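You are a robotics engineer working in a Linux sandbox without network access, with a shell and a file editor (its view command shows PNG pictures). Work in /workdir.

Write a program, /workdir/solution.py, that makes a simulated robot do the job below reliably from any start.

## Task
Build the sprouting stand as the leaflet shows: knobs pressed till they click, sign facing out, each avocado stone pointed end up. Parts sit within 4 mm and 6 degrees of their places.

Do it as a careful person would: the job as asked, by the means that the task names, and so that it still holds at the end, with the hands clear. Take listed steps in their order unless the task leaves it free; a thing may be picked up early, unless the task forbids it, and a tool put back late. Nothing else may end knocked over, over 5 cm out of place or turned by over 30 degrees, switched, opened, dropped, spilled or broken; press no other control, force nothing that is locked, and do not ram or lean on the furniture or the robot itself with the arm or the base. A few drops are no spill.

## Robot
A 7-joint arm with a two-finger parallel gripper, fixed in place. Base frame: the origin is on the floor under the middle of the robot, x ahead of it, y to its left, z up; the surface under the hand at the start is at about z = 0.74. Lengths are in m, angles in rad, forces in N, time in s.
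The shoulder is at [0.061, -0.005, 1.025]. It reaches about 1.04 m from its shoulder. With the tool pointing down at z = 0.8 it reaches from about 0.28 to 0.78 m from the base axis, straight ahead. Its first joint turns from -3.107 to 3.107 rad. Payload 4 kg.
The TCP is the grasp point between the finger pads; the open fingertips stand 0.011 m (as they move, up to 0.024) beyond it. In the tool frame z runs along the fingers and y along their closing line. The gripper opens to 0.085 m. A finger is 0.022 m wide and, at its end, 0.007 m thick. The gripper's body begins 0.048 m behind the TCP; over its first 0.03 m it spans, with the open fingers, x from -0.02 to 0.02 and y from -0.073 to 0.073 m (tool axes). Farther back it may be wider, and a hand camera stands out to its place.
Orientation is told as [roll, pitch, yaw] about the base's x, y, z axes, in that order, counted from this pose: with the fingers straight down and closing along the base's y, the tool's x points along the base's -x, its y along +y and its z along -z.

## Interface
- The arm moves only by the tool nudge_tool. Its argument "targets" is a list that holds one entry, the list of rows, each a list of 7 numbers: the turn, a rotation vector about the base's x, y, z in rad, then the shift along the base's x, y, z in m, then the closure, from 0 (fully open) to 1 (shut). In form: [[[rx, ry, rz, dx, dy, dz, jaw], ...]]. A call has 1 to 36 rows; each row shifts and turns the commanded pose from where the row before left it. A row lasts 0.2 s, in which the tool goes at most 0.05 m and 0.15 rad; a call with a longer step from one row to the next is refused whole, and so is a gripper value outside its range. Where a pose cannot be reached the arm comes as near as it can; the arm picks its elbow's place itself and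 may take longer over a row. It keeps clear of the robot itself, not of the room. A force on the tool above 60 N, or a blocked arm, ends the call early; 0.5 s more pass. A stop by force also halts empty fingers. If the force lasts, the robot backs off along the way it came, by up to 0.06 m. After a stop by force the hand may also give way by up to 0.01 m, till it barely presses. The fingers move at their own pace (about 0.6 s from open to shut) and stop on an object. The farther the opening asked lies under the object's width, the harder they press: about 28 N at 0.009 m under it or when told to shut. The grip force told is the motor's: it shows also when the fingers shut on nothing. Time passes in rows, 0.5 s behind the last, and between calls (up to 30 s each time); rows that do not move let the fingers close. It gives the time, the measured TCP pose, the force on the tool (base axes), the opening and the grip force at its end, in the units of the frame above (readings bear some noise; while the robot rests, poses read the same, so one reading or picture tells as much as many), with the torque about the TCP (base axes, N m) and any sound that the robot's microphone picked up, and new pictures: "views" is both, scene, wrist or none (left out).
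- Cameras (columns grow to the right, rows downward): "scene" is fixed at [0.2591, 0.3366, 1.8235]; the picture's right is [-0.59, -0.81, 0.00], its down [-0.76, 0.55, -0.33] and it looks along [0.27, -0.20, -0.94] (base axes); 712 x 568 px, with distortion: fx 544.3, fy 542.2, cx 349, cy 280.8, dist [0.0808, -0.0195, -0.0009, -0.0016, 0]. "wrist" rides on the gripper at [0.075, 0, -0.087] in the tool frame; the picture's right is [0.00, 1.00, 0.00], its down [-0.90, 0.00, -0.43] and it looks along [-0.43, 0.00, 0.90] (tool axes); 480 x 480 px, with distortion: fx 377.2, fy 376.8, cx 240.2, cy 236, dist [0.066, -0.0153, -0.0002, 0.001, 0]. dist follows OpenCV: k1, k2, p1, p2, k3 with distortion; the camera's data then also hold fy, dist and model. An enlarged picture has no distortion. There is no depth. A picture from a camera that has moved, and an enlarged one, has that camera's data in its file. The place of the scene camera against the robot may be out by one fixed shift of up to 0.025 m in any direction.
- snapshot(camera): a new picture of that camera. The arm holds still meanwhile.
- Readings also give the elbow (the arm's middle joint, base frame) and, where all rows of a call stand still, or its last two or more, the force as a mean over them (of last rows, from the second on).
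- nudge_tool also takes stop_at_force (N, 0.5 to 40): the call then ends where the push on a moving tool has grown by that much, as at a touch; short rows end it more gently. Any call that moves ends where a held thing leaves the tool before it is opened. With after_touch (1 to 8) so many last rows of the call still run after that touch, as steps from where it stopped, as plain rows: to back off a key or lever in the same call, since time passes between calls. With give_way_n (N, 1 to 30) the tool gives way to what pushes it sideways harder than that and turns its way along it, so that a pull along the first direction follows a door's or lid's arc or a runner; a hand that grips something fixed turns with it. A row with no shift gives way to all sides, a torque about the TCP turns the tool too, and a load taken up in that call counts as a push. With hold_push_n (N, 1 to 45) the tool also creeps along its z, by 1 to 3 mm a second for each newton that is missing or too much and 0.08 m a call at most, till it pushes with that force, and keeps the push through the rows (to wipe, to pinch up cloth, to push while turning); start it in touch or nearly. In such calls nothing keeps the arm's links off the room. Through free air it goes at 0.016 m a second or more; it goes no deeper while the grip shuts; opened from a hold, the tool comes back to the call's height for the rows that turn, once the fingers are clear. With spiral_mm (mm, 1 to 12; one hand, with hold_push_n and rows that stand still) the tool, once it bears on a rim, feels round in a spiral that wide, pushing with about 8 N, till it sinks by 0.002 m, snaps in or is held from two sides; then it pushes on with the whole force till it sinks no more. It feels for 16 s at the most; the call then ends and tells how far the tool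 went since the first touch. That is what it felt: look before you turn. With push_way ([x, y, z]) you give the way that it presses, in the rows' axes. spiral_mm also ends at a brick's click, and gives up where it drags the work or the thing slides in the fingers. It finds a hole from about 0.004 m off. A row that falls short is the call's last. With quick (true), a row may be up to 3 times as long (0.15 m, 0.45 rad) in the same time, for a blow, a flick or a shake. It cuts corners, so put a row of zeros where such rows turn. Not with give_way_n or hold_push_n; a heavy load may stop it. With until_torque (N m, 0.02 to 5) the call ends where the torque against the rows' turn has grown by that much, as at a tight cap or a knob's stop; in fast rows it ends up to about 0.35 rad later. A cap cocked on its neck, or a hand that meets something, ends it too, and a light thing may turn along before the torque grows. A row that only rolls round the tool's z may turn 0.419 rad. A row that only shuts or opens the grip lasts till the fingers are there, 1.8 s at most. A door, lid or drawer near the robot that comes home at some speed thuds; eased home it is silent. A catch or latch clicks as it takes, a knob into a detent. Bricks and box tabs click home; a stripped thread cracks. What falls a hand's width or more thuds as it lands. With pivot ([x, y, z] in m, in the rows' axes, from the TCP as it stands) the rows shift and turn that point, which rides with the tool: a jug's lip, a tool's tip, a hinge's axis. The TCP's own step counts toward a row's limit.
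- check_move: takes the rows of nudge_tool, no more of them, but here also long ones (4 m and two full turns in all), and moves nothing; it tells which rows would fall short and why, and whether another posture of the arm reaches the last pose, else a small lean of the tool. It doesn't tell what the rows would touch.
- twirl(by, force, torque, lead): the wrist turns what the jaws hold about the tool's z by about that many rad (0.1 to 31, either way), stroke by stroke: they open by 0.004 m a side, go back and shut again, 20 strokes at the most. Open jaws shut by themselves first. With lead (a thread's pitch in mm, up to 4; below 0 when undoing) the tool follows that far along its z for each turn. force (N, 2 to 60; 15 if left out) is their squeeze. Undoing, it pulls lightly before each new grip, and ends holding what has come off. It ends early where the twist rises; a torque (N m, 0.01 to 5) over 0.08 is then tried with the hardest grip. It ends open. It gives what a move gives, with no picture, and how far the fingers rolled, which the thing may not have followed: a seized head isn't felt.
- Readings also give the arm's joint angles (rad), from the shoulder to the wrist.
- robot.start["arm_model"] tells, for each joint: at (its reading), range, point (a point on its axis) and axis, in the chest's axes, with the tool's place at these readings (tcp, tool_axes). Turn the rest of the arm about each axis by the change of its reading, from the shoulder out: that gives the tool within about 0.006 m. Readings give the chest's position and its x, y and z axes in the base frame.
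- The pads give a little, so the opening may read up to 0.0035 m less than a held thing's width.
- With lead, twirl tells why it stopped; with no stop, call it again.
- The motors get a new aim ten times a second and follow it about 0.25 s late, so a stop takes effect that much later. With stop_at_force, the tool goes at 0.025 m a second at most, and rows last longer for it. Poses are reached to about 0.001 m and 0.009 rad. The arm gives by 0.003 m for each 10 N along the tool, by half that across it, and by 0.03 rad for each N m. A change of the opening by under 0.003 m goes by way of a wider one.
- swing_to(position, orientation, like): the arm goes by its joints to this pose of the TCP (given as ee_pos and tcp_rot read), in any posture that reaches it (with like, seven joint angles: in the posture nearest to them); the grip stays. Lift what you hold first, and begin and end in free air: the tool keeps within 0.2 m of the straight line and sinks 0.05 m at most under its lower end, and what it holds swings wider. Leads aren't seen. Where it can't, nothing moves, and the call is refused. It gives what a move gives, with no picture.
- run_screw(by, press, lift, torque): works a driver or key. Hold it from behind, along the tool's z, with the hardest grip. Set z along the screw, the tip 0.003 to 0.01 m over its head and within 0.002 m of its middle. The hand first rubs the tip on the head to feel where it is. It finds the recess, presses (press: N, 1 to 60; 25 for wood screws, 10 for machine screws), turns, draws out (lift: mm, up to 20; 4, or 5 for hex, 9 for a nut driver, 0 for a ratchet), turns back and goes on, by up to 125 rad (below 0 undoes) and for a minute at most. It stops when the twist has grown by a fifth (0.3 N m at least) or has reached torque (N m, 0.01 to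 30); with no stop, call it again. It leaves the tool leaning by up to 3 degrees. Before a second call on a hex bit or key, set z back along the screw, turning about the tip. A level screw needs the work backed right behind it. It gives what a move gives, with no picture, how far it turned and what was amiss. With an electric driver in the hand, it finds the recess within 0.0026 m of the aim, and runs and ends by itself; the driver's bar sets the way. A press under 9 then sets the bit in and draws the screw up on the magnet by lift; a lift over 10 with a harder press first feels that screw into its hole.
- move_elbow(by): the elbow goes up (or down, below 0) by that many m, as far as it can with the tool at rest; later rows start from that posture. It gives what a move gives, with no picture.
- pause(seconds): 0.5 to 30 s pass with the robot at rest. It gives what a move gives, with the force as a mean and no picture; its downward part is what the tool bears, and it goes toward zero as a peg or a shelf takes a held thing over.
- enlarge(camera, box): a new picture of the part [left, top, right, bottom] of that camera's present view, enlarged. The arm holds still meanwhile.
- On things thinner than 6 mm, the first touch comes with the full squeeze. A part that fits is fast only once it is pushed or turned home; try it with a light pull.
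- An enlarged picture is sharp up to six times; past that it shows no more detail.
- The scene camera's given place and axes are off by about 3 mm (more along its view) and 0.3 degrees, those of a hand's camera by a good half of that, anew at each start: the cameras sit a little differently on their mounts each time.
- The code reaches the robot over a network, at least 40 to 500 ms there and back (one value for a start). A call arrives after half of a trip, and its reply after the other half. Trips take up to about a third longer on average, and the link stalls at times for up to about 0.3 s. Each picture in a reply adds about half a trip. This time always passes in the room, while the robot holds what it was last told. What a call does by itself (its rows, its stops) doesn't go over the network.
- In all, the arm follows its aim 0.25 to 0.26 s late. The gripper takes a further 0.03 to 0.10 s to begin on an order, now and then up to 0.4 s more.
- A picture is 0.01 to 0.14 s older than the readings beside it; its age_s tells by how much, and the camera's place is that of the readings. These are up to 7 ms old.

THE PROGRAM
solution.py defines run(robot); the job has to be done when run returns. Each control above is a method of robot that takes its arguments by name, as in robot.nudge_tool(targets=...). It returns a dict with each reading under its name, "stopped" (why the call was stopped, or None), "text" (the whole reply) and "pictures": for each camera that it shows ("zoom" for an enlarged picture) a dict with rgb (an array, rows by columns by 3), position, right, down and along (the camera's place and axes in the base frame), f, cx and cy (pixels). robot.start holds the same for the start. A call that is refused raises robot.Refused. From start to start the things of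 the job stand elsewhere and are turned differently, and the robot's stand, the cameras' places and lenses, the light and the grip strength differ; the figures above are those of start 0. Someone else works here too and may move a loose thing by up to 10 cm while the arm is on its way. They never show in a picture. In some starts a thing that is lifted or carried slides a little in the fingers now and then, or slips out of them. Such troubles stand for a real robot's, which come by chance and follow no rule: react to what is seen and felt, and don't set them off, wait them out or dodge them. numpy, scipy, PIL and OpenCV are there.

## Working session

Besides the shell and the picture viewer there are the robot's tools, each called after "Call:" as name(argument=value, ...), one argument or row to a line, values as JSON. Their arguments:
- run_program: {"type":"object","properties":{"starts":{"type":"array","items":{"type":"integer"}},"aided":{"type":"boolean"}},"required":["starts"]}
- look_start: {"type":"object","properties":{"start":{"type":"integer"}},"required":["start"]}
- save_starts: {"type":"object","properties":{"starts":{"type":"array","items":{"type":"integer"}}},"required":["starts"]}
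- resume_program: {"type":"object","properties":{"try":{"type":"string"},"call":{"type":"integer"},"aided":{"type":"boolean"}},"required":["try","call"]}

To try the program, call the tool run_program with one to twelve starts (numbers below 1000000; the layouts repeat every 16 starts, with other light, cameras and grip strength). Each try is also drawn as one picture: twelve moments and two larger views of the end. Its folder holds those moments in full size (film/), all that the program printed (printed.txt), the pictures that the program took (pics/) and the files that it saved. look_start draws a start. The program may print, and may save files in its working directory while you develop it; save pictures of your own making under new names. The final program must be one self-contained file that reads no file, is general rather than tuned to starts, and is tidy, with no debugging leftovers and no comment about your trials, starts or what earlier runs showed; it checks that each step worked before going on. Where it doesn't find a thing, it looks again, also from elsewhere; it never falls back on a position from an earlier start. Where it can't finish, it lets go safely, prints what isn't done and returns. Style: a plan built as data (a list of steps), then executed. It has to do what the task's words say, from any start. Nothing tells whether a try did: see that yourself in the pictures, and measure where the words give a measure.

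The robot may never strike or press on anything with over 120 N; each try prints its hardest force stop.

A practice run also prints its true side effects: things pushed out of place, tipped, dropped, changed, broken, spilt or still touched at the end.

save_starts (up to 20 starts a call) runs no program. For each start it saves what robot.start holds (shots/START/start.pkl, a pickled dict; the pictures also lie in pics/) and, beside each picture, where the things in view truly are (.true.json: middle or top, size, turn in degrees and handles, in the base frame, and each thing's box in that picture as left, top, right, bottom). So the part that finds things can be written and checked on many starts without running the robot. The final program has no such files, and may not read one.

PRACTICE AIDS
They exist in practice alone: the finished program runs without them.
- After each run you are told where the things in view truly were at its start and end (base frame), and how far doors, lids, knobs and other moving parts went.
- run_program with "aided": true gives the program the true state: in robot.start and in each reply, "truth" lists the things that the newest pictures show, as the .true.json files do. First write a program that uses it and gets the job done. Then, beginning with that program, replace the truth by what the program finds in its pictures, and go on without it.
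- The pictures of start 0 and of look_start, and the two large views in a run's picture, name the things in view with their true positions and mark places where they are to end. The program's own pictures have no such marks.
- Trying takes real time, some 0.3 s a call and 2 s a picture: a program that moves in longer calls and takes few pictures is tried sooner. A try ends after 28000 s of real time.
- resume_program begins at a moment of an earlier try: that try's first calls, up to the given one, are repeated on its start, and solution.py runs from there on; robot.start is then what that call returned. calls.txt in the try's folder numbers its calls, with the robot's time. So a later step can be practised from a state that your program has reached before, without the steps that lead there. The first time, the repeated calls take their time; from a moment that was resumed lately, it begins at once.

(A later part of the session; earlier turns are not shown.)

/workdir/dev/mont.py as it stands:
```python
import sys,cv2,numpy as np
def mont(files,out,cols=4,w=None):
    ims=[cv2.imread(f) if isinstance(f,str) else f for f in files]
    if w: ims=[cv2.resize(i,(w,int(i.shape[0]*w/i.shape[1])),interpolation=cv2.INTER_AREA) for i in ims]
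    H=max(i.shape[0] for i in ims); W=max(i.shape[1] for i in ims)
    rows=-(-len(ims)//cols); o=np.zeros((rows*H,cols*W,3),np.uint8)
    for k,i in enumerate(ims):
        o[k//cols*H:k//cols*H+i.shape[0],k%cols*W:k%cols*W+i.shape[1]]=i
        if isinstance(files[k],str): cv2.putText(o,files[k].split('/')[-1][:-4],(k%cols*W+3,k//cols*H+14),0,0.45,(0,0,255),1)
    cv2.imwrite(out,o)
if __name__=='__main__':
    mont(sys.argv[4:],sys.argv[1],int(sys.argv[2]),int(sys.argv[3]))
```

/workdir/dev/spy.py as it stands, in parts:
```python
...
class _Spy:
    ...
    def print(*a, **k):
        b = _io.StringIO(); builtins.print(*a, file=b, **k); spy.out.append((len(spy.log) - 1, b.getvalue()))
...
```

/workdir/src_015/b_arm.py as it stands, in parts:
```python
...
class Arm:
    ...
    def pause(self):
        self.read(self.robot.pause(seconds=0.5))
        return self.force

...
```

View /tmp/m.png

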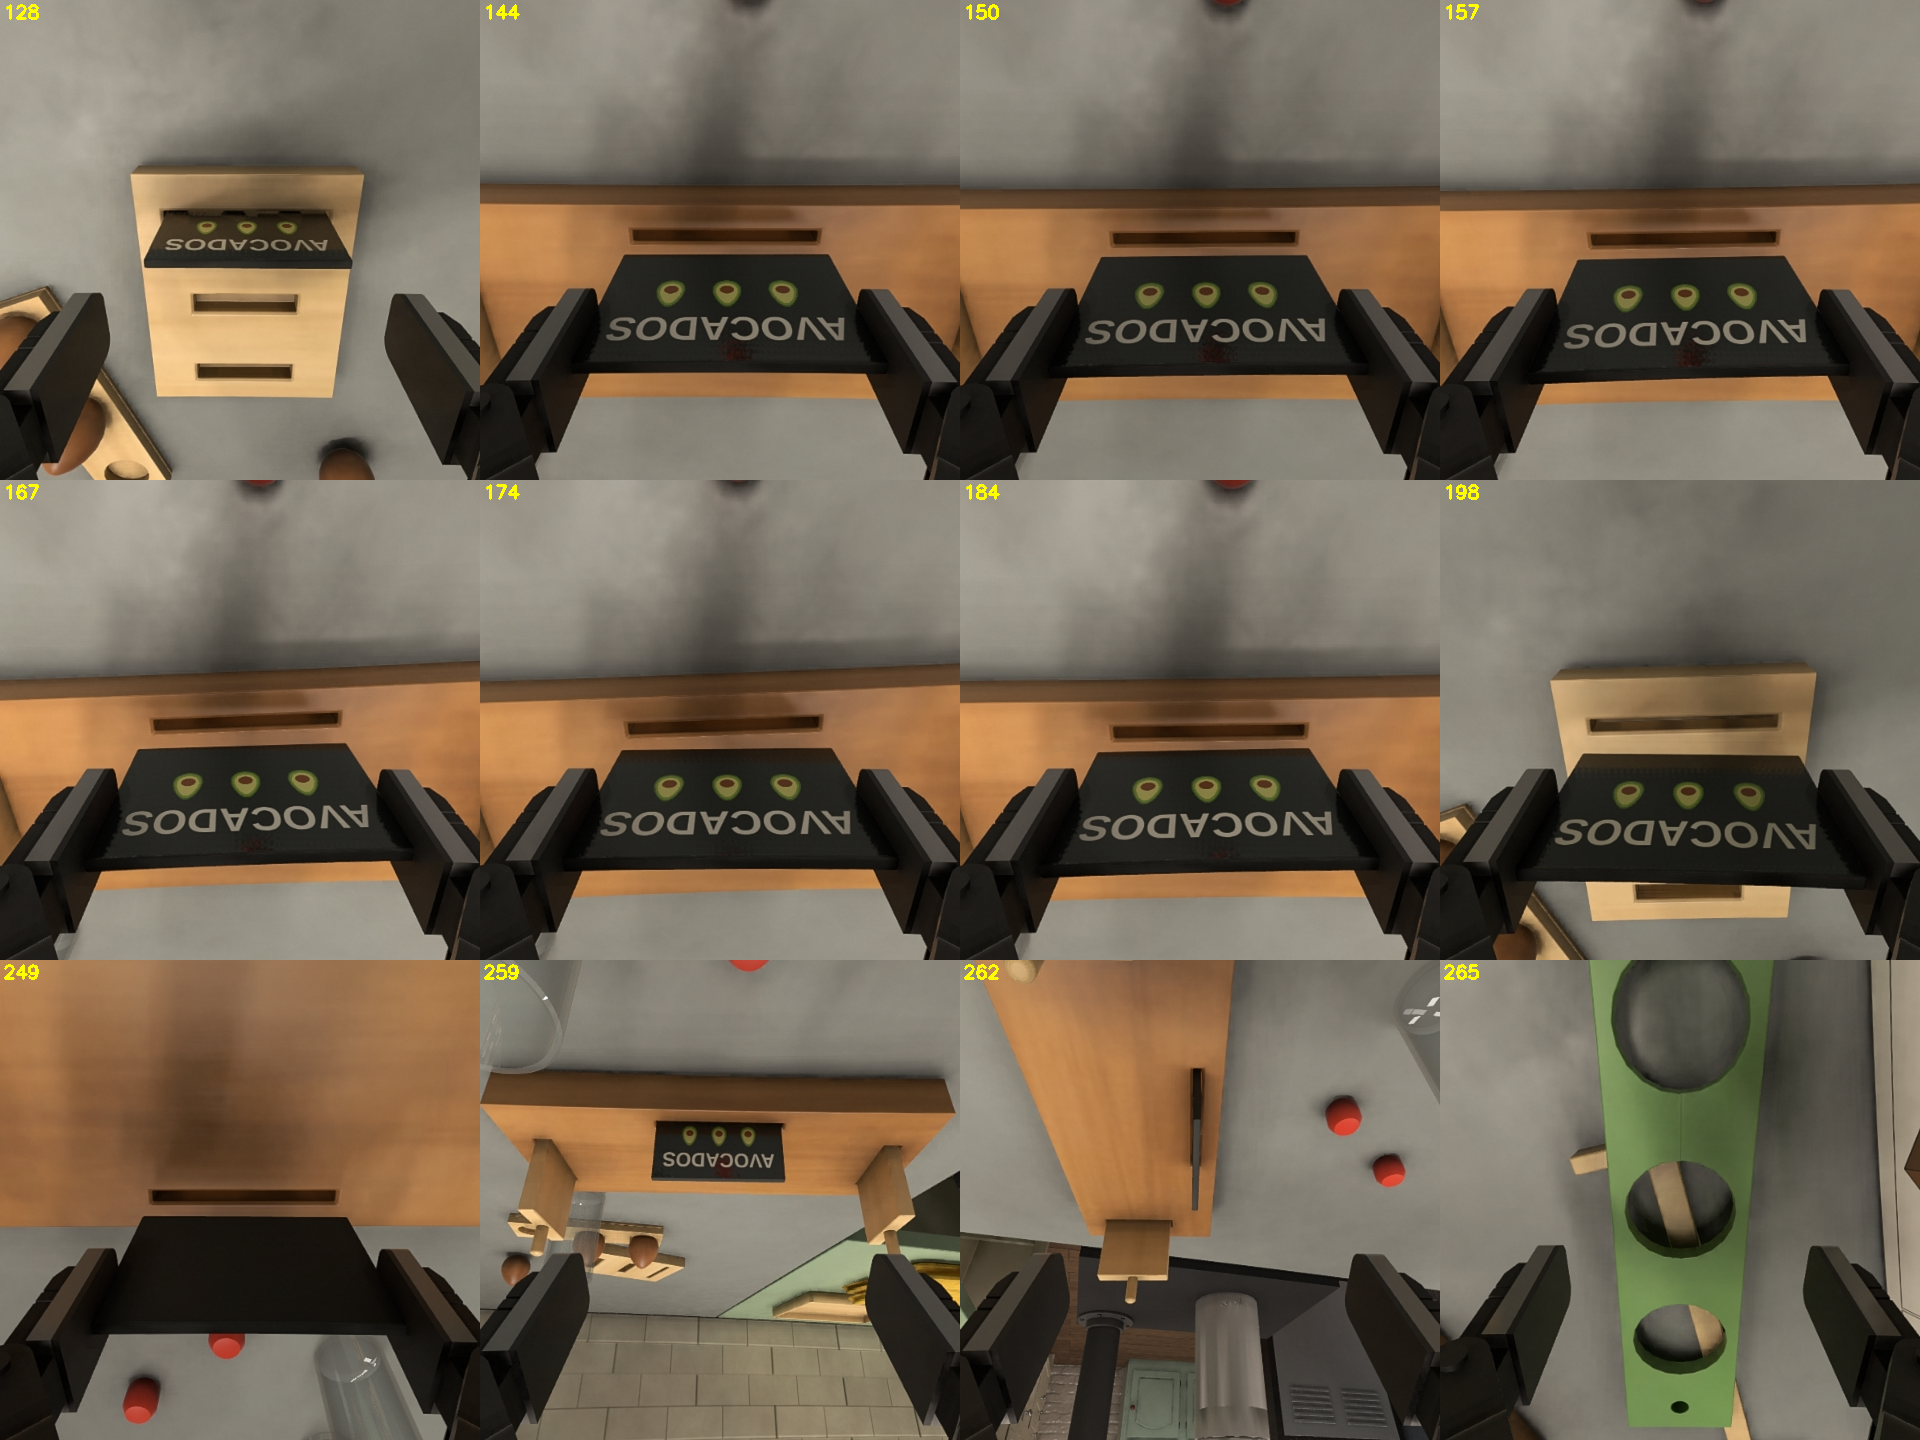

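```bash
cd /workdir/runs/044_start524; sed -n '113,157p;203,222p' calls.txt | tr '\n' ';'; echo; sed -n 1,115p /workdir/src/b_arm.py; cat /workdir/dev/few.py; cat /workdir/dev/spy.py
```

```text
113 212.2 s nudge_tool;114 215.8 s nudge_tool;115 219.6 s nudge_tool;116 223.0 s nudge_tool;117 224.8 s move_elbow;118 224.9 s snapshot;119 226.8 s nudge_tool;120 228.0 s nudge_tool;121 229.4 s nudge_tool;122 230.7 s nudge_tool;123 232.1 s nudge_tool;124 232.2 s snapshot;125 234.1 s nudge_tool;126 235.3 s nudge_tool;127 236.8 s nudge_tool;128 238.2 s nudge_tool;129 239.7 s nudge_tool;130 239.8 s snapshot;131 241.7 s nudge_tool;132 242.9 s nudge_tool;133 244.2 s nudge_tool;134 245.4 s nudge_tool;135 246.6 s nudge_tool;136 248.2 s nudge_tool;137 249.6 s nudge_tool;138 251.0 s nudge_tool;139 251.1 s snapshot;140 253.2 s nudge_tool;141 254.5 s nudge_tool;142 255.7 s nudge_tool;143 256.9 s nudge_tool;144 258.4 s nudge_tool;145 259.8 s nudge_tool;146 259.9 s snapshot;147 261.8 s nudge_tool;148 263.0 s nudge_tool;149 264.2 s nudge_tool;150 265.4 s nudge_tool;151 266.6 s nudge_tool;152 267.9 s nudge_tool;153 269.4 s nudge_tool;154 270.8 s nudge_tool;155 270.9 s snapshot;156 272.8 s nudge_tool;157 274.0 s nudge_tool;203 351.8 s nudge_tool;204 351.9 s snapshot;205 353.1 s nudge_tool;206 354.3 s nudge_tool;207 356.3 s nudge_tool;208 357.5 s nudge_tool;209 358.7 s nudge_tool;210 359.9 s nudge_tool;211 361.1 s nudge_tool;212 364.5 s nudge_tool;213 367.7 s nudge_tool;214 367.8 s snapshot;215 369.8 s nudge_tool;216 371.0 s nudge_tool;217 372.2 s nudge_tool;218 375.0 s nudge_tool;219 376.2 s nudge_tool;220 377.8 s nudge_tool;221 379.2 s nudge_tool;222 383.0 s nudge_tool;

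# ---------------------------------------------------------------- arm

FULL_OPENING = 0.0852
PAD_HALF_WIDTH = 0.011
OUT_OF_REACH = "out of reach"


def fingertip(opening):
    """How far the fingertips stand beyond the TCP at this opening."""
    return 0.011 + 0.93 * (np.sqrt(0.0572 ** 2 - (opening / 2 - 0.005) ** 2) - 0.0431)


class Arm:
    """Motion, readings and the elbow-up kinematics that the planning relies on."""

    def __init__(self, robot):
        self.robot = robot
        model = robot.start["arm_model"]
        joints = np.array(model["point"])
        self.shoulder = joints[1] + robot.start["chest position"]
        self.upper_arm = length(joints[3] - joints[1])
        self.forearm = length(joints[5] - joints[3])
        self.hand_length = length(np.array(model["tcp"]) - joints[5])
        self.jaw = 0.0
        self.holding = None  # the opening at which the fingers took hold of something
        self.clicks = 0
        self.read(robot.start)
        self.aim = self.tool.copy()

    def read(self, reply):
        self.reply = reply
        self.tool = pose(reply["ee_pos"], Rotation.from_euler("xyz", reply["tcp_rot"]).as_matrix() @ FINGERS_DOWN)
        self.opening = reply["grip_width"]
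        self.clicks += any(sound in str(reply.get("heard")) for sound in ("snap", "click"))
        return reply

    def wrist(self, tools):
        return tools[..., :3, 3] - self.hand_length * tools[..., :3, 2]

    def posture(self, tools):
        """The seven joint angles for a pose, or an array of poses, with the elbow straight up; NaN out of reach."""
        reach = self.wrist(tools) - self.shoulder
        a, b, d = self.upper_arm, self.forearm, np.linalg.norm(reach, axis=-1)
        bend = (d * d - a * a - b * b) / (2 * a * b)
        q1, q4 = np.arctan2(reach[..., 1], reach[..., 0]), np.arccos(np.where(np.abs(bend) < 1, bend, np.nan))
        q2 = np.arccos(reach[..., 2] / d) - np.arctan2(b * np.sin(q4), a + b * np.cos(q4))
        c1, s1, c, s = np.cos(q1), np.sin(q1), np.cos(q2 + q4), np.sin(q2 + q4)
        forearm = np.array([[c1 * c, s1 * c, -s], [-s1, c1, 0 * s], [c1 * s, s1 * s, c]])
        m = np.einsum("ij...,...jk->ik...", forearm, tools[..., :3, :3])
        return np.array([q1, q2, 0 * q1, q4, -np.arctan2(m[1, 2], m[0, 2]),
                         np.arccos(np.clip(m[2, 2], -1, 1)), np.arctan2(m[2, 1], m[2, 0])])

    def strain(self, tools):
        """0 for an easy pose, growing toward the joints' ends and the straight wrist, infinite beyond."""
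        q = self.posture(tools)
        room = np.array([(q[3] - 0.25) / 0.3, (2.47 - q[3]) / 0.25, (q[5] - 0.2) / 0.4, (1.99 - q[5]) / 0.2,
                         (1.9 - abs(q[4])) / 0.8, (2.85 - abs(q[6])) / 0.8])
        return np.where((room >= 0).all(axis=0), np.sum(np.clip(1 - room, 0, 1) ** 2, axis=0), np.inf)

    def within_reach(self, tool):
        """This pose, drawn toward the robot if the arm is too short for it."""
        reach = self.wrist(tool) - self.shoulder
        most = np.sqrt(max((self.upper_arm + self.forearm - 0.005) ** 2 - reach[2] ** 2, 0))
        return shifted(tool, -unit(reach * [1, 1, 0]) * max(length(reach[:2]) - most, 0))

    def rows_through(self, poses, step):
        rows, last = [], self.aim
        for goal in poses:
            shift, spin = goal[:3, 3] - last[:3, 3], turn_of(goal[:3, :3] @ last[:3, :3].T)
            count = max(1, int(np.ceil(max(length(shift) / step, length(spin) / min(0.14, 4 * step)))))
            rows += [[*(spin / count).tolist(), *(shift / count).tolist(), self.jaw]] * count
            last = goal
        return rows

    def rest_rows(self, count):
        return [[0.0] * 6 + [self.jaw]] * count

    def send(self, rows, **options):
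        """One call; returns why it ended early, or None."""
        reply = self.read(self.robot.nudge_tool(targets=[rows], **options))
        stopped = reply["stopped"] or (OUT_OF_REACH if OUT_OF_REACH in reply["text"] else None)
        if stopped:
            self.aim = self.tool.copy()
        if self.holding and self.opening < max(self.holding - 7 * MM, self.holding / 2):
            self.holding = None
            raise Dropped("the part left the fingers")
        return stopped

    def move(self, *poses, step=0.04, rest=0, **options):
        """Straight moves through the poses; returns why they ended early, or None."""
        rows = self.rows_through(poses, step) + self.rest_rows(rest)
        self.aim = poses[-1].copy()
        for first in range(0, len(rows), 36):
            stopped = self.send(rows[first:first + 36], **options)
            if stopped:
                return stopped
        return None

    def go(self, *poses, **options):
        stopped = self.move(*poses, **options)
        if stopped:
            raise Trouble(f"a move ended early ({stopped})")

    def glide(self, *poses, step=0.048):
        """Goes through free air, as nearly through the poses as the arm can, and keeps the elbow up."""
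        for stretch in np.array_split(poses, 1 + len(poses) // 16):
            stopped = self.move(*stretch, step=step, rest=2)
            if stopped not in (None, OUT_OF_REACH):
                raise Trouble(f"a move ended early ({stopped})")
            q1, q2 = self.posture(self.tool)[:2]
            elbow = self.shoulder + self.upper_arm * np.r_[np.cos(q1) * np.sin(q2), np.sin(q1) * np.sin(q2), np.cos(q2)]
            if length(elbow - self.reply["elbow"]) > 0.1:
                self.read(self.robot.move_elbow(by=0.3))

MOST_ATTEMPTS=3


# ================================================================ development harness
cv2.setNumThreads(1)
import pickle as _pickle, sys as _sys, io as _io, time as _time, traceback as _tb
class _Spy:
    def __init__(s, robot, hide):
        s.r = robot; s.hide = hide; s.Refused = robot.Refused; s.log = []; s.out = []
        s.start = s.keep('start', {}, robot.start)
    def keep(s, name, kw, r):
        e = {k: v for k, v in r.items() if k not in ('pictures', 'text')}
        e['call'] = name; e['kw'] = kw; e['cpu'] = _time.process_time()
        e['pictures'] = {k: {a: b for a, b in v.items() if a != 'rgb'} for k, v in (r.get('pictures') or {}).items()}
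        e['text'] = '\n'.join(l for l in r['text'].split('\n') if not l.startswith('truth'))
        s.log.append(e); s.truth = r.get('truth')
        return {k: v for k, v in r.items() if not (s.hide and k == 'truth')}
    def __getattr__(s, name):
        def f(**kw):
            if _time.process_time() > globals().get('BUDGET', 1500): raise RuntimeError('dev budget used up')
            try: r = getattr(s.r, name)(**kw)
            except s.Refused as e:
                s.log.append(dict(call=name, kw=kw, refused=str(e), pictures={})); raise
            return s.keep(name, kw, r)
        return f
_inner = run
def run(robot):
    global print, SPY
    spy = SPY = _Spy(robot, globals().get('HIDE', True))
    import builtins
    def print(*a, **k):
        b = _io.StringIO(); builtins.print(*a, file=b, **k); spy.out.append((len(spy.log) - 1, b.getvalue()))
    try: _inner(spy)
    except Exception: print(_tb.format_exc())
    finally:
        _pickle.dump(dict(log=spy.log, out=spy.out, notes=globals().get('NOTES')), open('log.pkl', 'wb'))
        open('out.txt', 'w').write(''.join(f'[{n}] {t}' for n, t in spy.out))
        import resource; builtins.print((spy.out[-1][1][-200:].strip() if spy.out else ''),resource.getrusage(0).ru_maxrss//1024,'MB')
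```

```bash
cd /workdir; grep -l "does not go in" runs/0[234]*/out.txt runs/0[234]*/printed.txt 2>/dev/null | while read f; do echo $f $(grep "does not go in" $f | tr '\n' ';'); done
cat > solution.py <<'E'
def run(robot):
    def show(tag, r):
        print(tag, r["ee_pos"], r["tcp_rot"], r["wrist_force"], r["ft_torque"], r["grip_width"], r["elbow"], r["stopped"])
        for t in r.get("truth") or []:
            if "sign" in t["name"] or "base" in t["name"]: print("   ", t)
    show("start", robot.start)
    print(robot.start["text"][:900])
    r = robot.snapshot(camera="wrist")
    robot.enlarge(camera="wrist", box=[120, 180, 370, 430])
    robot.snapshot(camera="scene")
    show("pause", robot.pause(seconds=0.5))
E
```

```text
runs/022_start59/out.txt [312] right beaker: it does not go in;
runs/026_start87/out.txt [357] middle collar: it does not go in;[429] middle collar: it does not go in;[502] middle collar: it does not go in;[574] middle collar: it does not go in;[645] middle collar: it does not go in;[713] middle collar: it does not go in;[782] middle collar: it does not go in;[855] middle collar: it does not go in;[924] middle collar: it does not go in;
runs/034_start208/out.txt [348] sign: it does not go in;
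runs/044_start524/printed.txt sign: it does not go in;
```

Call:
resume_program(
  try="044_start524",
  call=122,
  aided=true,
)

```text
start 524: the program ran to its end; ended at 232 s after 4 calls; force stops 0; side effects: sprout sign is still touched; picture: runs/045_start524/film.png
truly, at the start (base frame, m): slotted oak base middle [0.417, 0.181, 0.755], turned 14.0 degrees; end board middle [0.467, 0.554, 0.79], turned -18.0 degrees; end board middle [0.515, 0.539, 0.79], turned -18.0 degrees; chalk sign middle [0.418, 0.57, 0.774], turned -108.0 degrees; holed deck middle [0.689, 0.303, 0.757], turned -104.0 degrees; clear beaker middle [0.54, -0.061, 0.786], turned 66.0 degrees; sprouting collar middle [0.717, -0.124, 0.75], turned -64.0 degrees; avocado stone middle [0.452, 0.423, 0.767], turned -88.0 degrees; clear beaker middle [0.524, 0.328, 0.786], turned 137.0 degrees; sprouting collar middle [0.671, -0.034, 0.75], turned -100.0 degrees; avocado stone middle [0.518, 0.425, 0.767], turned -88.0 degrees; clear beaker middle [0.522, 0.034, 0.786], turned 61.0 degrees; sprouting collar middle [0.867, -0.069, 0.75], turned 126.0 degrees; avocado stone middle [0.627, 0.576, 0.763], turned 70.0 degrees; wooden knob middle [0.399, -0.027, 0.75], turned -35.0 degrees; wooden knob middle [0.441, 0.04, 0.75], turned -95.0 degrees
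truly, at the end (base frame, m): slotted oak base middle [0.417, 0.181, 0.755], turned 14.0 degrees; end board middle [0.298, 0.161, 0.797], turned -166.0 degrees; end board middle [0.531, 0.217, 0.797], turned -167.0 degrees; chalk sign middle [0.428, 0.141, 0.799], turned 14.0 degrees; holed deck middle [0.689, 0.303, 0.757], turned -104.0 degrees; clear beaker middle [0.54, -0.061, 0.786], turned 66.0 degrees; sprouting collar middle [0.717, -0.124, 0.75], turned -64.0 degrees; avocado stone middle [0.452, 0.423, 0.767], turned -88.0 degrees; sprouting collar middle [0.671, -0.034, 0.75], turned -100.0 degrees; avocado stone middle [0.518, 0.425, 0.767], turned -88.0 degrees; clear beaker middle [0.522, 0.034, 0.786], turned 61.0 degrees; sprouting collar middle [0.867, -0.069, 0.75], turned 126.0 degrees; wooden knob middle [0.399, -0.027, 0.75], turned -35.0 degrees; wooden knob middle [0.441, 0.04, 0.75], turned -95.0 degrees; thumb nut middle [0.46, -0.12, 0.748], turned -90.0 degrees; deck rest middle [0.685, 0.225, 0.747], turned -90.0 degrees
start [0.4276, 0.1416, 0.8163] [-0.005, 0.005, 1.808] [-0.4, 0.9, 0.3] [0.0, 0.03, -0.04] 0.0799 [0.2426, 0.1269, 1.3803] stopped in row 3: the force on the tool changed by as much as was asked; the commanded pose now lies on the row's line, as far along as the tool got
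    {'name': 'slotted oak base', 'centre': [0.417, 0.181, 0.755], 'size': [0.284, 0.112, 0.03], 'yaw': 14.0, 'tilt': 0, 'foot_top_z': [0.74, 0.77]}
    {'name': 'chalk sign', 'centre': [0.428, 0.141, 0.798], 'size': [0.08, 0.004, 0.058], 'yaw': 14.0, 'tilt': 1, 'foot_top_z': [0.769, 0.828]}
clock: 230.7
ee_pos: [0.4276, 0.1416, 0.8163]
tcp_rot: [-0.005, 0.005, 1.808]
wrist_force: [-0.4, 0.9, 0.3]
ft_torque: [0.0, 0.03, -0.04]
grip_width: 0.0799
grasp_force: 22.0
joint angles: [0.635, 0.553, 0.368, 2.016, -0.321, 0.621, -1.388]
elbow: [0.2426, 0.1269, 1.3803]
joints allow a turn about the tool's z of: [2.443, -5.934]
chest position: [0.0, -0.0, 1.0248]
chest axes: [[1.0, 0.0, 0.0], [0.0, 1.0, 0.0], [0.0, 0.0, 1.0]]
stopped in row 3: the force on the tool changed by as much as was asked; the commanded pose now lies on the row's line, as far along as the tool got
pause [0.4274, 0.1416, 0.8165] [-0.005, 0.005, 1.808] [0.8, -0.4, 0.4] [-0.04, -0.01, -0.01] 0.0799 [0.2441, 0.1297, 1.3855] None
    {'name': 'slotted oak base', 'centre': [0.417, 0.181, 0.755], 'size': [0.284, 0.112, 0.03], 'yaw': 14.0, 'tilt': 0, 'foot_top_z': [0.74, 0.77]}
    {'name': 'chalk sign', 'centre': [0.428, 0.141, 0.799], 'size': [0.08, 0.004, 0.058], 'yaw': 14.0, 'tilt': 1, 'foot_top_z': [0.769, 0.828]}
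```

```bash
cd /workdir; cp dev/solution_044.py solution.py; ls -d runs/045*; ls runs/045*/pics | tail; cat runs/045*/printed.txt
```

```text
runs/045_start524
150_wrist.json
150_wrist.png
151_zoom.json
151_zoom.png
152_scene.json
152_scene.png
start [0.4276, 0.1416, 0.8163] [-0.005, 0.005, 1.808] [-0.4, 0.9, 0.3] [0.0, 0.03, -0.04] 0.0799 [0.2426, 0.1269, 1.3803] stopped in row 3: the force on the tool changed by as much as was asked; the commanded pose now lies on the row's line, as far along as the tool got
    {'name': 'slotted oak base', 'centre': [0.417, 0.181, 0.755], 'size': [0.284, 0.112, 0.03], 'yaw': 14.0, 'tilt': 0, 'foot_top_z': [0.74, 0.77]}
    {'name': 'chalk sign', 'centre': [0.428, 0.141, 0.798], 'size': [0.08, 0.004, 0.058], 'yaw': 14.0, 'tilt': 1, 'foot_top_z': [0.769, 0.828]}
clock: 230.7
ee_pos: [0.4276, 0.1416, 0.8163]
tcp_rot: [-0.005, 0.005, 1.808]
wrist_force: [-0.4, 0.9, 0.3]
ft_torque: [0.0, 0.03, -0.04]
grip_width: 0.0799
grasp_force: 22.0
joint angles: [0.635, 0.553, 0.368, 2.016, -0.321, 0.621, -1.388]
elbow: [0.2426, 0.1269, 1.3803]
joints allow a turn about the tool's z of: [2.443, -5.934]
chest position: [0.0, -0.0, 1.0248]
chest axes: [[1.0, 0.0, 0.0], [0.0, 1.0, 0.0], [0.0, 0.0, 1.0]]
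stopped in row 3: the force on the tool changed by as much as was asked; the commanded pose now lies on the row's line, as far along as the tool got
pause [0.4274, 0.1416, 0.8165] [-0.005, 0.005, 1.808] [0.8, -0.4, 0.4] [-0.04, -0.01, -0.01] 0.0799 [0.2441, 0.1297, 1.3855] None
    {'name': 'slotted oak base', 'centre': [0.417, 0.181, 0.755], 'size': [0.284, 0.112, 0.03], 'yaw': 14.0, 'tilt': 0, 'foot_top_z': [0.74, 0.77]}
    {'name': 'chalk sign', 'centre': [0.428, 0.141, 0.799], 'size': [0.08, 0.004, 0.058], 'yaw': 14.0, 'tilt': 1, 'foot_top_z': [0.769, 0.828]}
```

View /workdir/runs/045_start524/pics/151_zoom.png

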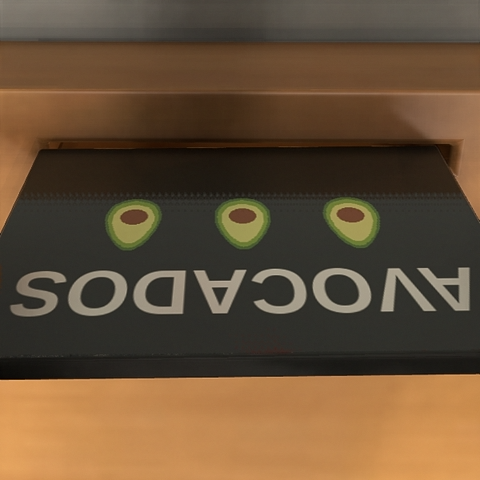

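```bash
cd /workdir/dev; export OMP_NUM_THREADS=1 OPENBLAS_NUM_THREADS=1
cat > s3.py <<'E'
from lib import *
import collections
cnt=collections.defaultdict(collections.Counter)
for d in sorted(glob.glob('/workdir/runs/0[234]*/log.pkl')):
    if d.split('/')[-2][:3]<'025': continue
    L=pickle.load(open(d,'rb')); log,notes=L['log'],L['notes']
    for i,x in enumerate(notes):
        if x[0]=='insert':
            k=0
            for y in notes[i+1:]:
                if y[0] in('inspect','work_on','free_hand','survey','press'): break
                k+=y[0]=='aim_at'
            kind=x[2]['load'][0]; cnt[kind][k]+=1
            if kind=='sign' and k>1: print(d.split('/')[-2],x[1],k)
for k,c in cnt.items(): print(k,sorted(c.items()))
E
timeout 400 python s3.py
```

```text
025_start83 106 3
029_start116 115 2
030_start123 106 2
030_start131 100 2
032_start18 255 2
034_start204 313 2
034_start208 296 6
034_start208 396 6
041_start408 251 2
board [(0, 41), (1, 209), (2, 10)]
sign [(0, 29), (1, 105), (2, 6), (3, 1), (6, 2)]
deck [(0, 11), (1, 78), (2, 5), (3, 4), (4, 1)]
knob [(0, 3), (1, 158)]
beaker [(0, 2), (1, 237)]
collar [(0, 3), (1, 234), (6, 9)]
stone [(0, 4), (1, 247)]
```

```bash
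cd /workdir; python - <<'E'
import json,numpy as np,cv2
d=np.array([np.cos(np.radians(14)),np.sin(np.radians(14)),0]); n=np.array([-d[1],d[0],0])
fs=[f'runs/044_start524/pics/{k}_wrist' for k in (144,150,157,167,174,184,249)]+['runs/045_start524/pics/150_wrist']
ims=[]
for f in fs:
    j=json.load(open(f+'.json')); p=np.array(j['position'])-[.427,.1408,.77]
    print(f[-24:],'len %.1f cross %.1f z %.1f'%(p@d*1e3,p@n*1e3,p[2]*1e3),'along.d %.4f right.z %.4f right.n %.4f'%(np.array(j['along'])@d,j['right'][2],np.array(j['right'])@n),j.get('age_s'),j['cx'])
    im=cv2.resize(cv2.imread(f+'.png')[215:295,125:365],None,fx=4,fy=4,interpolation=cv2.INTER_CUBIC); cv2.putText(im,f[5:8]+f[-10:-6],(3,18),0,.6,(0,255,255),2); ims.append(im)
cv2.imwrite('/tmp/m2.png',np.vstack([np.hstack(ims[i:i+2]) for i in range(0,8,2)]))
E
cat dev/r15.py | head -60
```

```text
_start524/pics/144_wrist len -1.0 cross -74.0 z 155.1 along.d 0.0049 right.z -0.0028 right.n 0.0056 0.097 240.2
_start524/pics/150_wrist len -1.6 cross -73.9 z 157.3 along.d 0.0062 right.z 0.0002 right.n 0.0151 0.122 240.2
_start524/pics/157_wrist len -1.5 cross -73.2 z 154.8 along.d 0.0041 right.z 0.0059 right.n 0.0222 0.097 240.2
_start524/pics/167_wrist len -2.9 cross -74.3 z 154.6 along.d 0.0154 right.z 0.0056 right.n 0.0487 0.105 240.2
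_start524/pics/174_wrist len -3.9 cross -73.5 z 149.1 along.d 0.0180 right.z 0.0021 right.n 0.0475 0.108 240.2
_start524/pics/184_wrist len 0.1 cross -75.1 z 148.0 along.d 0.0041 right.z 0.0047 right.n 0.0203 0.094 240.2
_start524/pics/249_wrist len 0.1 cross 76.8 z 155.9 along.d 0.0019 right.z 0.0058 right.n -0.0078 0.11 240.2
_start524/pics/150_wrist len 0.3 cross -73.3 z 134.0 along.d 0.0081 right.z -0.0060 right.n 0.0063 0.118 240.2
from lib import *
import json
d='/workdir/runs/042_start515/pics/'
fs=[f for f in sorted(glob.glob(d+'*_wrist.png'),key=lambda f:int(f.split('/')[-1].split('_')[0])) if '/000_' not in f]
r=Run('043_start515')
def eye(p): return pose(p['position'],Rotation.from_matrix(np.c_[p['right'],p['down'],p['along']]).as_matrix())
Ms=[inverse(r.state(n)[0])@eye(r.log[n]['pictures']['wrist']) for n in shots(r,0,40)]
M=pose(np.mean([m[:3,3] for m in Ms],axis=0),Rotation.from_matrix([m[:3,:3] for m in Ms]).mean().as_matrix())
class R:
    start=r.log[0]; Refused=KeyError
b=Builder(R); arm=b.arm; it=iter(fs); cur=[None]
def snap(s):
    f=next(it); cur[0]=f.split('/')[-1][:3]; p=json.load(open(f[:-4]+'.json')); p['rgb']=cv2.imread(f)[...,::-1].copy()
    T=eye(p)@inverse(M); e=np.abs(apply(T,HAND_CORNERS)-apply(arm.tool,HAND_CORNERS)).max()
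    if e>.008: print('   diverged',cur[0],round(e*1e3))
    arm.tool=T; return View(s.camera,p,T,arm.opening)
Eyes.snap=snap
def move(s,*poses,step=.04,rest=0,**o):
    s.aim=poses[-1].copy()
    if 'stop_at_force' in o and step<.0031: s.aim=raised(s.aim,.012); s.clicks+=1
    s.tool=s.aim.copy()
    if not s.holding: s.opening=FULL_OPENING*(1-s.jaw)
Arm.move=move; Arm.glide=lambda s,*p,step=0: move(s,*p); Arm.trim=lambda s,g,t=0: move(s,g); Arm.swing=lambda s,g: move(s,g) or True
def so(s,o,rest=1): s.jaw=float(np.clip(1-o/FULL_OPENING,0,1)); s.opening=o
Arm.set_opening=so
def close_on(s,g,grip): arm.tool=g.copy(); arm.aim=g.copy(); arm.opening=(grip.width-1)*MM; return True
Builder.close_on=close_on
b.eyes.get_bearings()
for k in range(20):
    step=b.open_steps()[0]
    if step.kind=='stone': break
    b.work_on(step); B=b.world.base
    print(cur[0],step.name,'base',B.middle*1e3,round(heading(B.place)/DEG,1),[(p.kind[:2],((inverse(b.seat(p.step))@p.place)[:3,3]*1e3).round(1).tolist()) for p in b.world.seated[-3:]],flush=True)
seat=b.seat(step)
pickle.dump([(p.kind,p.place,p.step and PLAN.index(p.step)) for p in b.world.parts],open('/tmp/w515.pkl','wb'))
for s in b.world.of('stone'):
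    start,goal,rests=b.planner.stations(s,seat); print(s.middle*1e3,s.axis,(goal.level-seat[2,3])*1e3,start.carry_to(goal,24).cost)
```

View /tmp/m2.png

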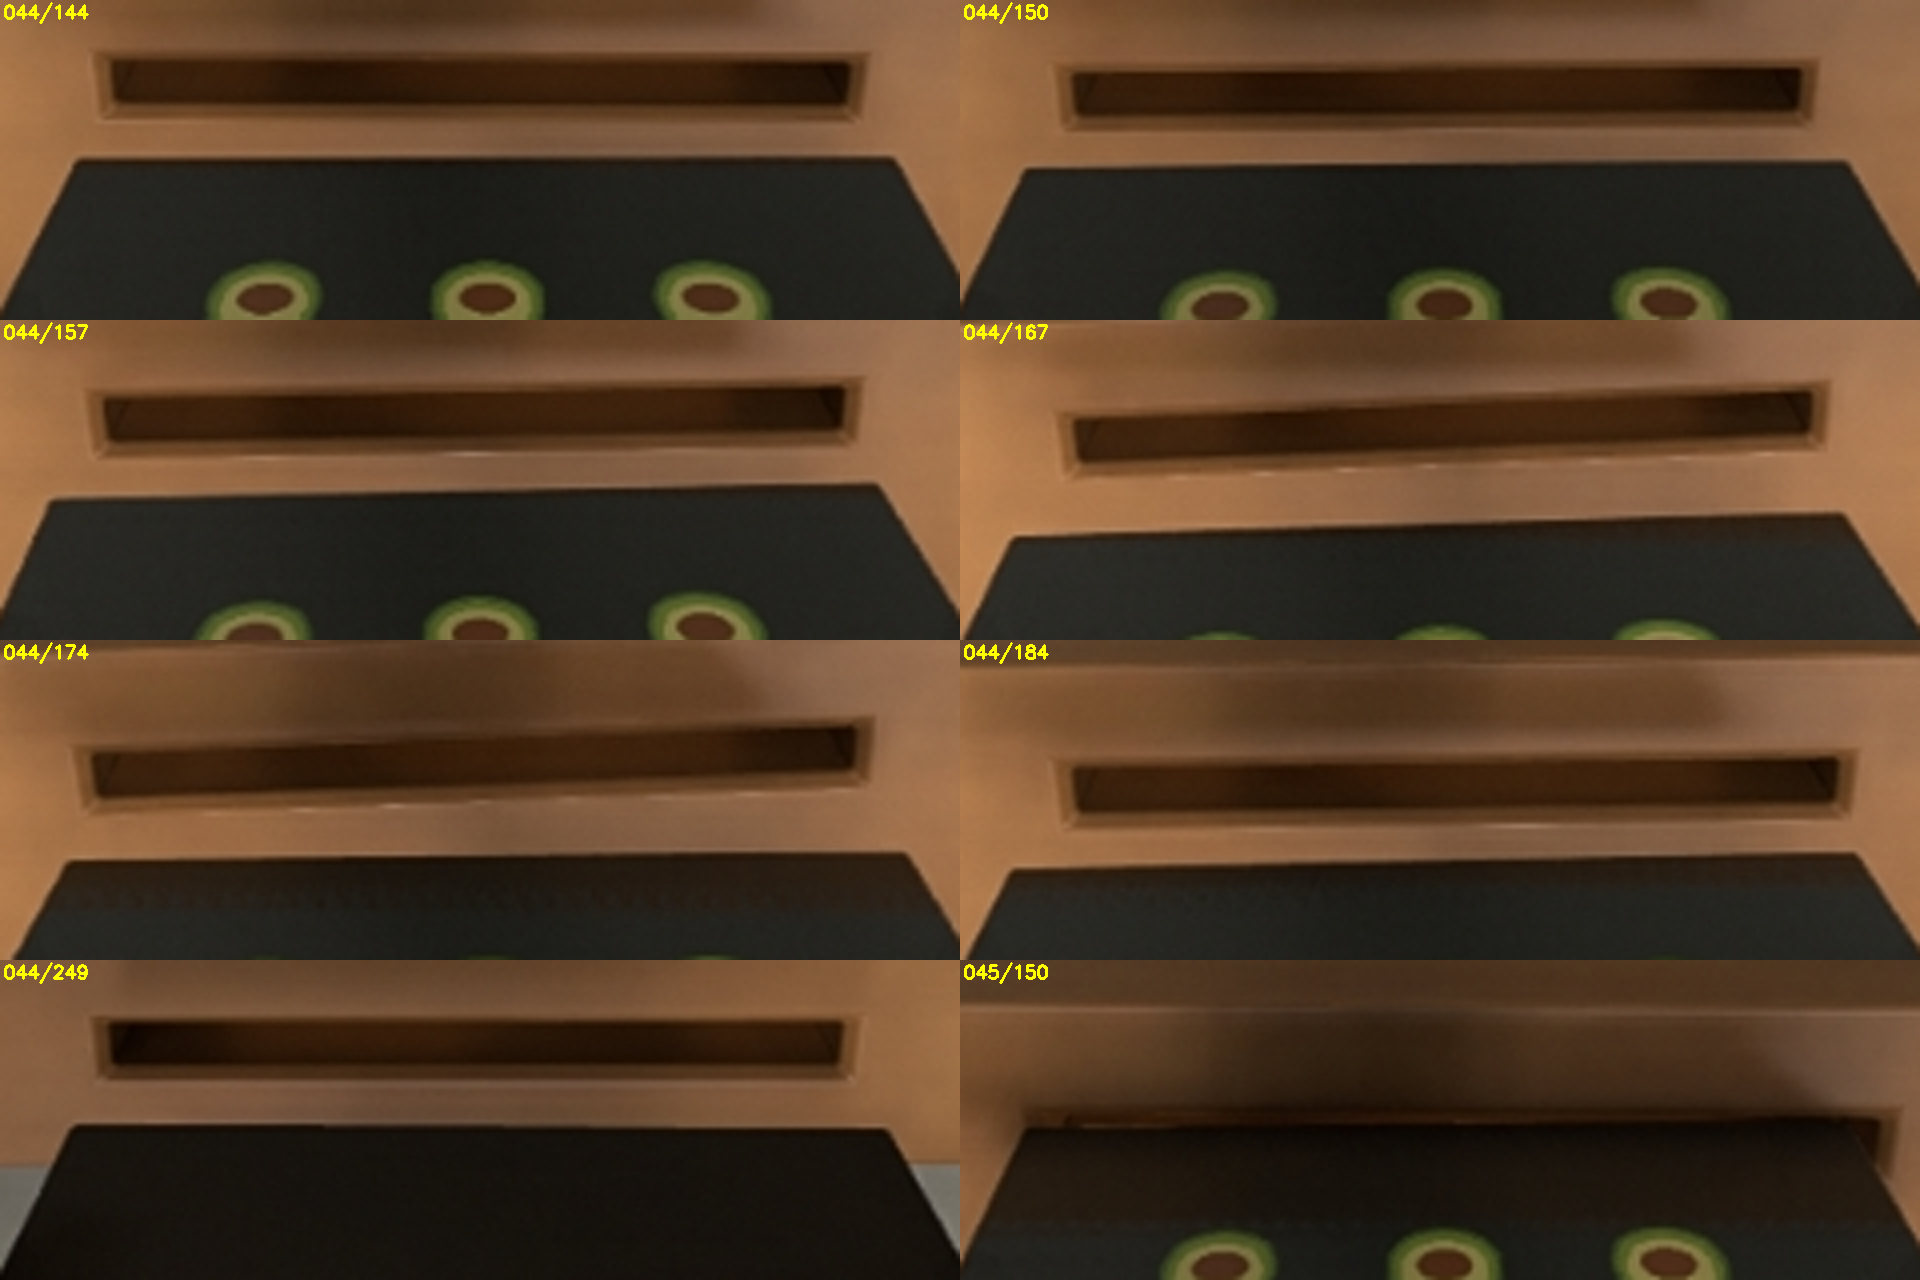

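```bash
cd /workdir; sed -n 1,118p src/c_shapes.py; sed -n 1,110p src/e_fit.py
```

```text
# ---------------------------------------------------------------- shapes

class Block:
    """A box, given in mm by its middle (x, y), its size (x, y) and the heights of its underside and top."""

    def __init__(self, at, size, heights):
        self.middle = np.array([*at, np.mean(heights)]) * MM
        self.half = np.array([*size, heights[1] - heights[0]]) * MM / 2

    def distance(self, points):
        return (np.abs(points - self.middle) - self.half).max(axis=-1)

    def corners(self):
        return self.middle + self.half * np.array(list(product((-1, 1), repeat=3)))

    def edges(self, eye, spacing):
        points, tangents = [], []
        for axis, along in enumerate(np.eye(3)):
            count = int(round(2 * self.half[axis] / spacing))
            steps = np.outer((np.arange(count) + 0.5) / max(count, 1), along) * 2 * self.half[axis]
            for corner in self.corners():
                if corner[axis] < self.middle[axis]:
                    points.append(corner + steps)
                    tangents.append(np.tile(along, (count, 1)))
        return np.vstack(points), np.vstack(tangents)


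class Lathe:
    """A convex turned body, given in mm by its (radius, height) outline from the bottom up."""

    def __init__(self, outline, at=(0, 0), creases=None):
        self.outline = np.array(outline, float) * MM
        self.at = np.array([*at, 0.0]) * MM
        self.creases = self.outline if creases is None else self.outline[list(creases)]
        sides = np.diff(self.outline, axis=0)
        self.normals = np.vstack([[0, -1], unit(sides[:, ::-1] * [1, -1]), [0, 1]])
        self.offsets = np.sum(self.normals * np.vstack([self.outline[:1], self.outline]), axis=1)
        self.arc = np.r_[0, np.cumsum(np.linalg.norm(sides, axis=1))]

    def distance(self, points):
        radius, height = np.hypot(points[..., 0] - self.at[0], points[..., 1] - self.at[1]), points[..., 2]
        return reduce(np.maximum, (radius * r + height * z - offset for (r, z), offset in zip(self.normals, self.offsets)))

    def corners(self):
        return np.vstack([self.ring(r, z, np.arange(12) * np.pi / 6) for r, z in self.outline])

    def ring(self, radius, height, angles):
        return self.at + np.stack([radius * np.cos(angles), radius * np.sin(angles), height + 0 * angles], axis=-1)

    def edges(self, eye, spacing):
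        """The creases, and the silhouette as it is seen from the eye."""
        points, tangents = [], []
        for radius, height in self.creases:
            angles = np.linspace(0, 2 * np.pi, max(6, int(2 * np.pi * radius / spacing)), endpoint=False)
            points.append(self.ring(radius, height, angles))
            tangents.append(np.stack([-np.sin(angles), np.cos(angles), 0 * angles], axis=-1))
        eye = eye - self.at
        arc = np.arange(0.05 * MM, self.arc[-1], 0.1 * MM)
        radius, height = (np.interp(arc, self.arc, values) for values in self.outline.T)
        slope = np.unwrap(np.arctan2(self.normals[1:-1, 1], self.normals[1:-1, 0]))
        slope = np.interp(arc, (self.arc[1:] + self.arc[:-1]) / 2, slope)
        facing = (radius - np.tan(slope) * (eye[2] - height)) / max(np.hypot(eye[0], eye[1]), 1e-6)
        on = np.abs(facing) < 1
        for side in (-1, 1) if on.sum() > 2 else ():
            angles = np.arctan2(eye[1], eye[0]) + side * np.arccos(facing[on])
            curve = self.ring(radius[on], height[on], angles)
            normal = np.stack([np.cos(angles), np.sin(angles), np.tan(slope[on])], axis=-1)
            sight = unit(curve - self.at - eye)
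            way = np.r_[0, np.cumsum(np.linalg.norm(np.cross(np.diff(curve, axis=0), sight[1:]), axis=1))]
            picks = np.unique(np.searchsorted(way, np.arange(min(spacing, way[-1]) / 2, way[-1], spacing)))
            points.append(curve[picks])
            tangents.append(unit(np.cross(normal[picks], sight[picks])))
        return np.vstack(points or [np.zeros((0, 3))]), np.vstack(tangents or [np.zeros((0, 3))])


class Shape:
    """Bodies less hollows."""

    def __init__(self, bodies, hollows=(), clear=False):
        self.bodies, self.hollows, self.clear = bodies, hollows, clear
        self.hull = np.vstack([body.corners() for body in bodies])
        low, high = self.hull.min(axis=0), self.hull.max(axis=0)
        self.middle, self.size = (low + high) / 2, high - low
        self.radius = np.linalg.norm(self.hull - self.middle, axis=1).max()
        self.round = all(isinstance(body, Lathe) for body in bodies)
        step = min(np.prod(self.size) ** (1 / 3) / 14, 3 * MM)
        axes = [np.linspace(a + 0.2 * MM, b - 0.2 * MM, max(3, int((b - a) / step))) for a, b in zip(low, high)]
        grid = np.stack(np.meshgrid(*axes), axis=-1).reshape(-1, 3)
        depth = self.distance(grid)
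        order = np.random.default_rng(0).permutation(len(grid))
        self.inside = grid[order][depth[order] < -min(2.5 * MM, self.size.min() / 5)][:60]
        self.skin = grid[order][(depth[order] < 0) & (depth[order] > -0.7 * step)][:900]

    def distance(self, points):
        result = reduce(np.minimum, (body.distance(points) for body in self.bodies))
        return reduce(np.maximum, (0.02 * MM - hollow.distance(points) for hollow in self.hollows), result)

    def hides(self, points, eye):
        """Which of the points have this shape on their line of sight (all in the shape's own frame)."""
        sight = unit(eye - points) + 1e-9
        ends = (self.middle + np.array([[[-0.5]], [[0.5]]]) * self.size - points) / sight
        enter, leave = np.maximum(ends.min(axis=0).max(axis=1), 0), ends.max(axis=0).min(axis=1)
        hidden = (leave > enter) & (not self.clear)
        steps = enter[hidden, None] + (leave - enter)[hidden, None] * np.linspace(0.14, 0.98, 12) ** 2
        rays = points[hidden, None] + sight[hidden, None] * steps[..., None]
        hidden[hidden] = (self.distance(rays) < -0.04 * MM).any(axis=1)
        return hidden

    def edges(self, eye, spacing):
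        """Points and tangents of the edges that the eye sees (all in the shape's own frame)."""
        pieces = [solid.edges(eye, spacing) for solid in (*self.bodies, *self.hollows)]
        points, tangents = (np.vstack(arrays) for arrays in zip(*pieces))
        seen = ~self.hides(points, eye) & (self.distance(points) < 0.1 * MM)
        return points[seen], tangents[seen]




# ---------------------------------------------------------------- fitting shapes to pictures

@dataclass(eq=False)
class Part:
    kind: str
    place: np.ndarray
    step: "Step" = None

    @property
    def shape(self):
        return SHAPES[self.kind]

    @property
    def middle(self):
        return apply(self.place, self.shape.middle)

    @property
    def hull(self):
        return apply(self.place, self.shape.hull)

    @property
    def top(self):
        return self.hull[:, 2].max()

    @property
    def axis(self):
        return self.place[:3, 2]

    def distance(self, points):
        return self.shape.distance(apply(inverse(self.place), points))

    def moved(self, change):
        """This part shifted by change[:3] and turned about its middle by change[3:]."""
        rotation = turn(change[3:]) @ self.place[:3, :3]
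        return Part(self.kind, pose(self.middle + change[:3] - rotation @ self.shape.middle, rotation))


def freedom(shifts, turns, axes=np.eye(3)):
    """The motions that a fit may make, one standard deviation each: mm along and degrees about these axes."""
    return block_diag(axes * np.multiply(shifts, MM), axes * np.multiply(turns, DEG))


ON_TABLE = freedom((6, 6, 0), (0, 0, 5))
UPRIGHT = freedom((6, 6, 3), (0, 0, 5))
LOOSE = freedom((6, 6, 6), (8, 8, 8))


def in_sight(points, eye, others):
    """Which of the points none of the parts hides from the eye."""
    seen = np.ones(len(points), bool)
    for other in others:
        if seen.any():
            into = inverse(other.place)
            seen[seen] = ~other.shape.hides(apply(into, points[seen]), apply(into, eye[:3, 3]))
    return seen


def unhidden(points, view, others):
    """Which of the points the view shows, past the hand and past the other parts."""
    seen = view.shows(points)
    seen[seen] = in_sight(points[seen], view.eye, others)
    return seen


def outline(part, view, others=(), spacing=4):
    """The part's edges that the view shows: points in the room, and the edges' normals in the picture."""
    spacing = min(spacing * view.pixel_size(part.middle), max(part.shape.radius / 5, 2 * MM))
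    points, tangents = part.shape.edges(apply(inverse(part.place), view.eye[:3, 3]), spacing)
    points, tangents = apply(part.place, points), tangents @ part.place[:3, :3].T
    way = (view.project(points + spacing * tangents) - view.project(points))
    seen = np.linalg.norm(way, axis=1) > 0.3 * spacing / view.pixel_size(part.middle)
    seen[seen] = unhidden(points[seen], view, others)
    return points[seen], unit(way[seen])[:, ::-1] * [1, -1]


def outlines(group, view, others):
    """The outline of a group of parts."""
    return map(np.concatenate, zip(*(outline(part, view, [p for p in (*group, *others) if p is not part]) for part in group)))


def edges_across(view, points, normals, reach):
    """All edges within reach along each point's normal: offsets in pixels, contrasts, and strengths (0 to 1)."""
    offsets = np.arange(-np.ceil(2 * reach), np.ceil(2 * reach) + 1) / 2
    contrast = view.contrast(view.project(points), normals, offsets)
    before, here, after = contrast[:, :-2], contrast[:, 1:-1], contrast[:, 2:]
    between = np.clip(0.25 * (before - after) / np.minimum(before - 2 * here + after, -1e-9), -0.25, 0.25)
    return offsets[1:-1] + between, here, (here > before) * (here >= after) * here ** 2 / (here ** 2 + FAINT ** 2)


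def nearest_edges(view, points, normals, reach):
    """For each point, the offset and the strength of the likeliest edge."""
    offsets, contrasts, strengths = edges_across(view, points, normals, reach)
    best = np.arange(len(points)), (strengths * contrasts ** 0.25 * np.exp(-(offsets / reach) ** 2)).argmax(axis=1)
    return offsets[best], strengths[best]


def edge_terms(group, view, others, reach):
    """Misses in pixels, their weights, and how they change with the group's pose and with the camera's."""
    points, normals = outlines(group, view, others)
    if len(points) < 3:
        return np.zeros(0), np.zeros(0), np.zeros((0, 12))
    misses, weights = nearest_edges(view, points, normals, reach)
    eye = view.eye
    local = (points - eye[:3, 3]) @ eye[:3, :3]
    slope = normals * view.focal / local[:, 2:]
    slope = np.c_[slope, -np.sum(slope * local[:, :2], axis=1) / local[:, 2]]
    pull = slope @ eye[:3, :3].T
    return misses, weights, np.c_[pull, np.cross(points - group[0].middle, pull), -slope, -np.cross(local, slope)]
```

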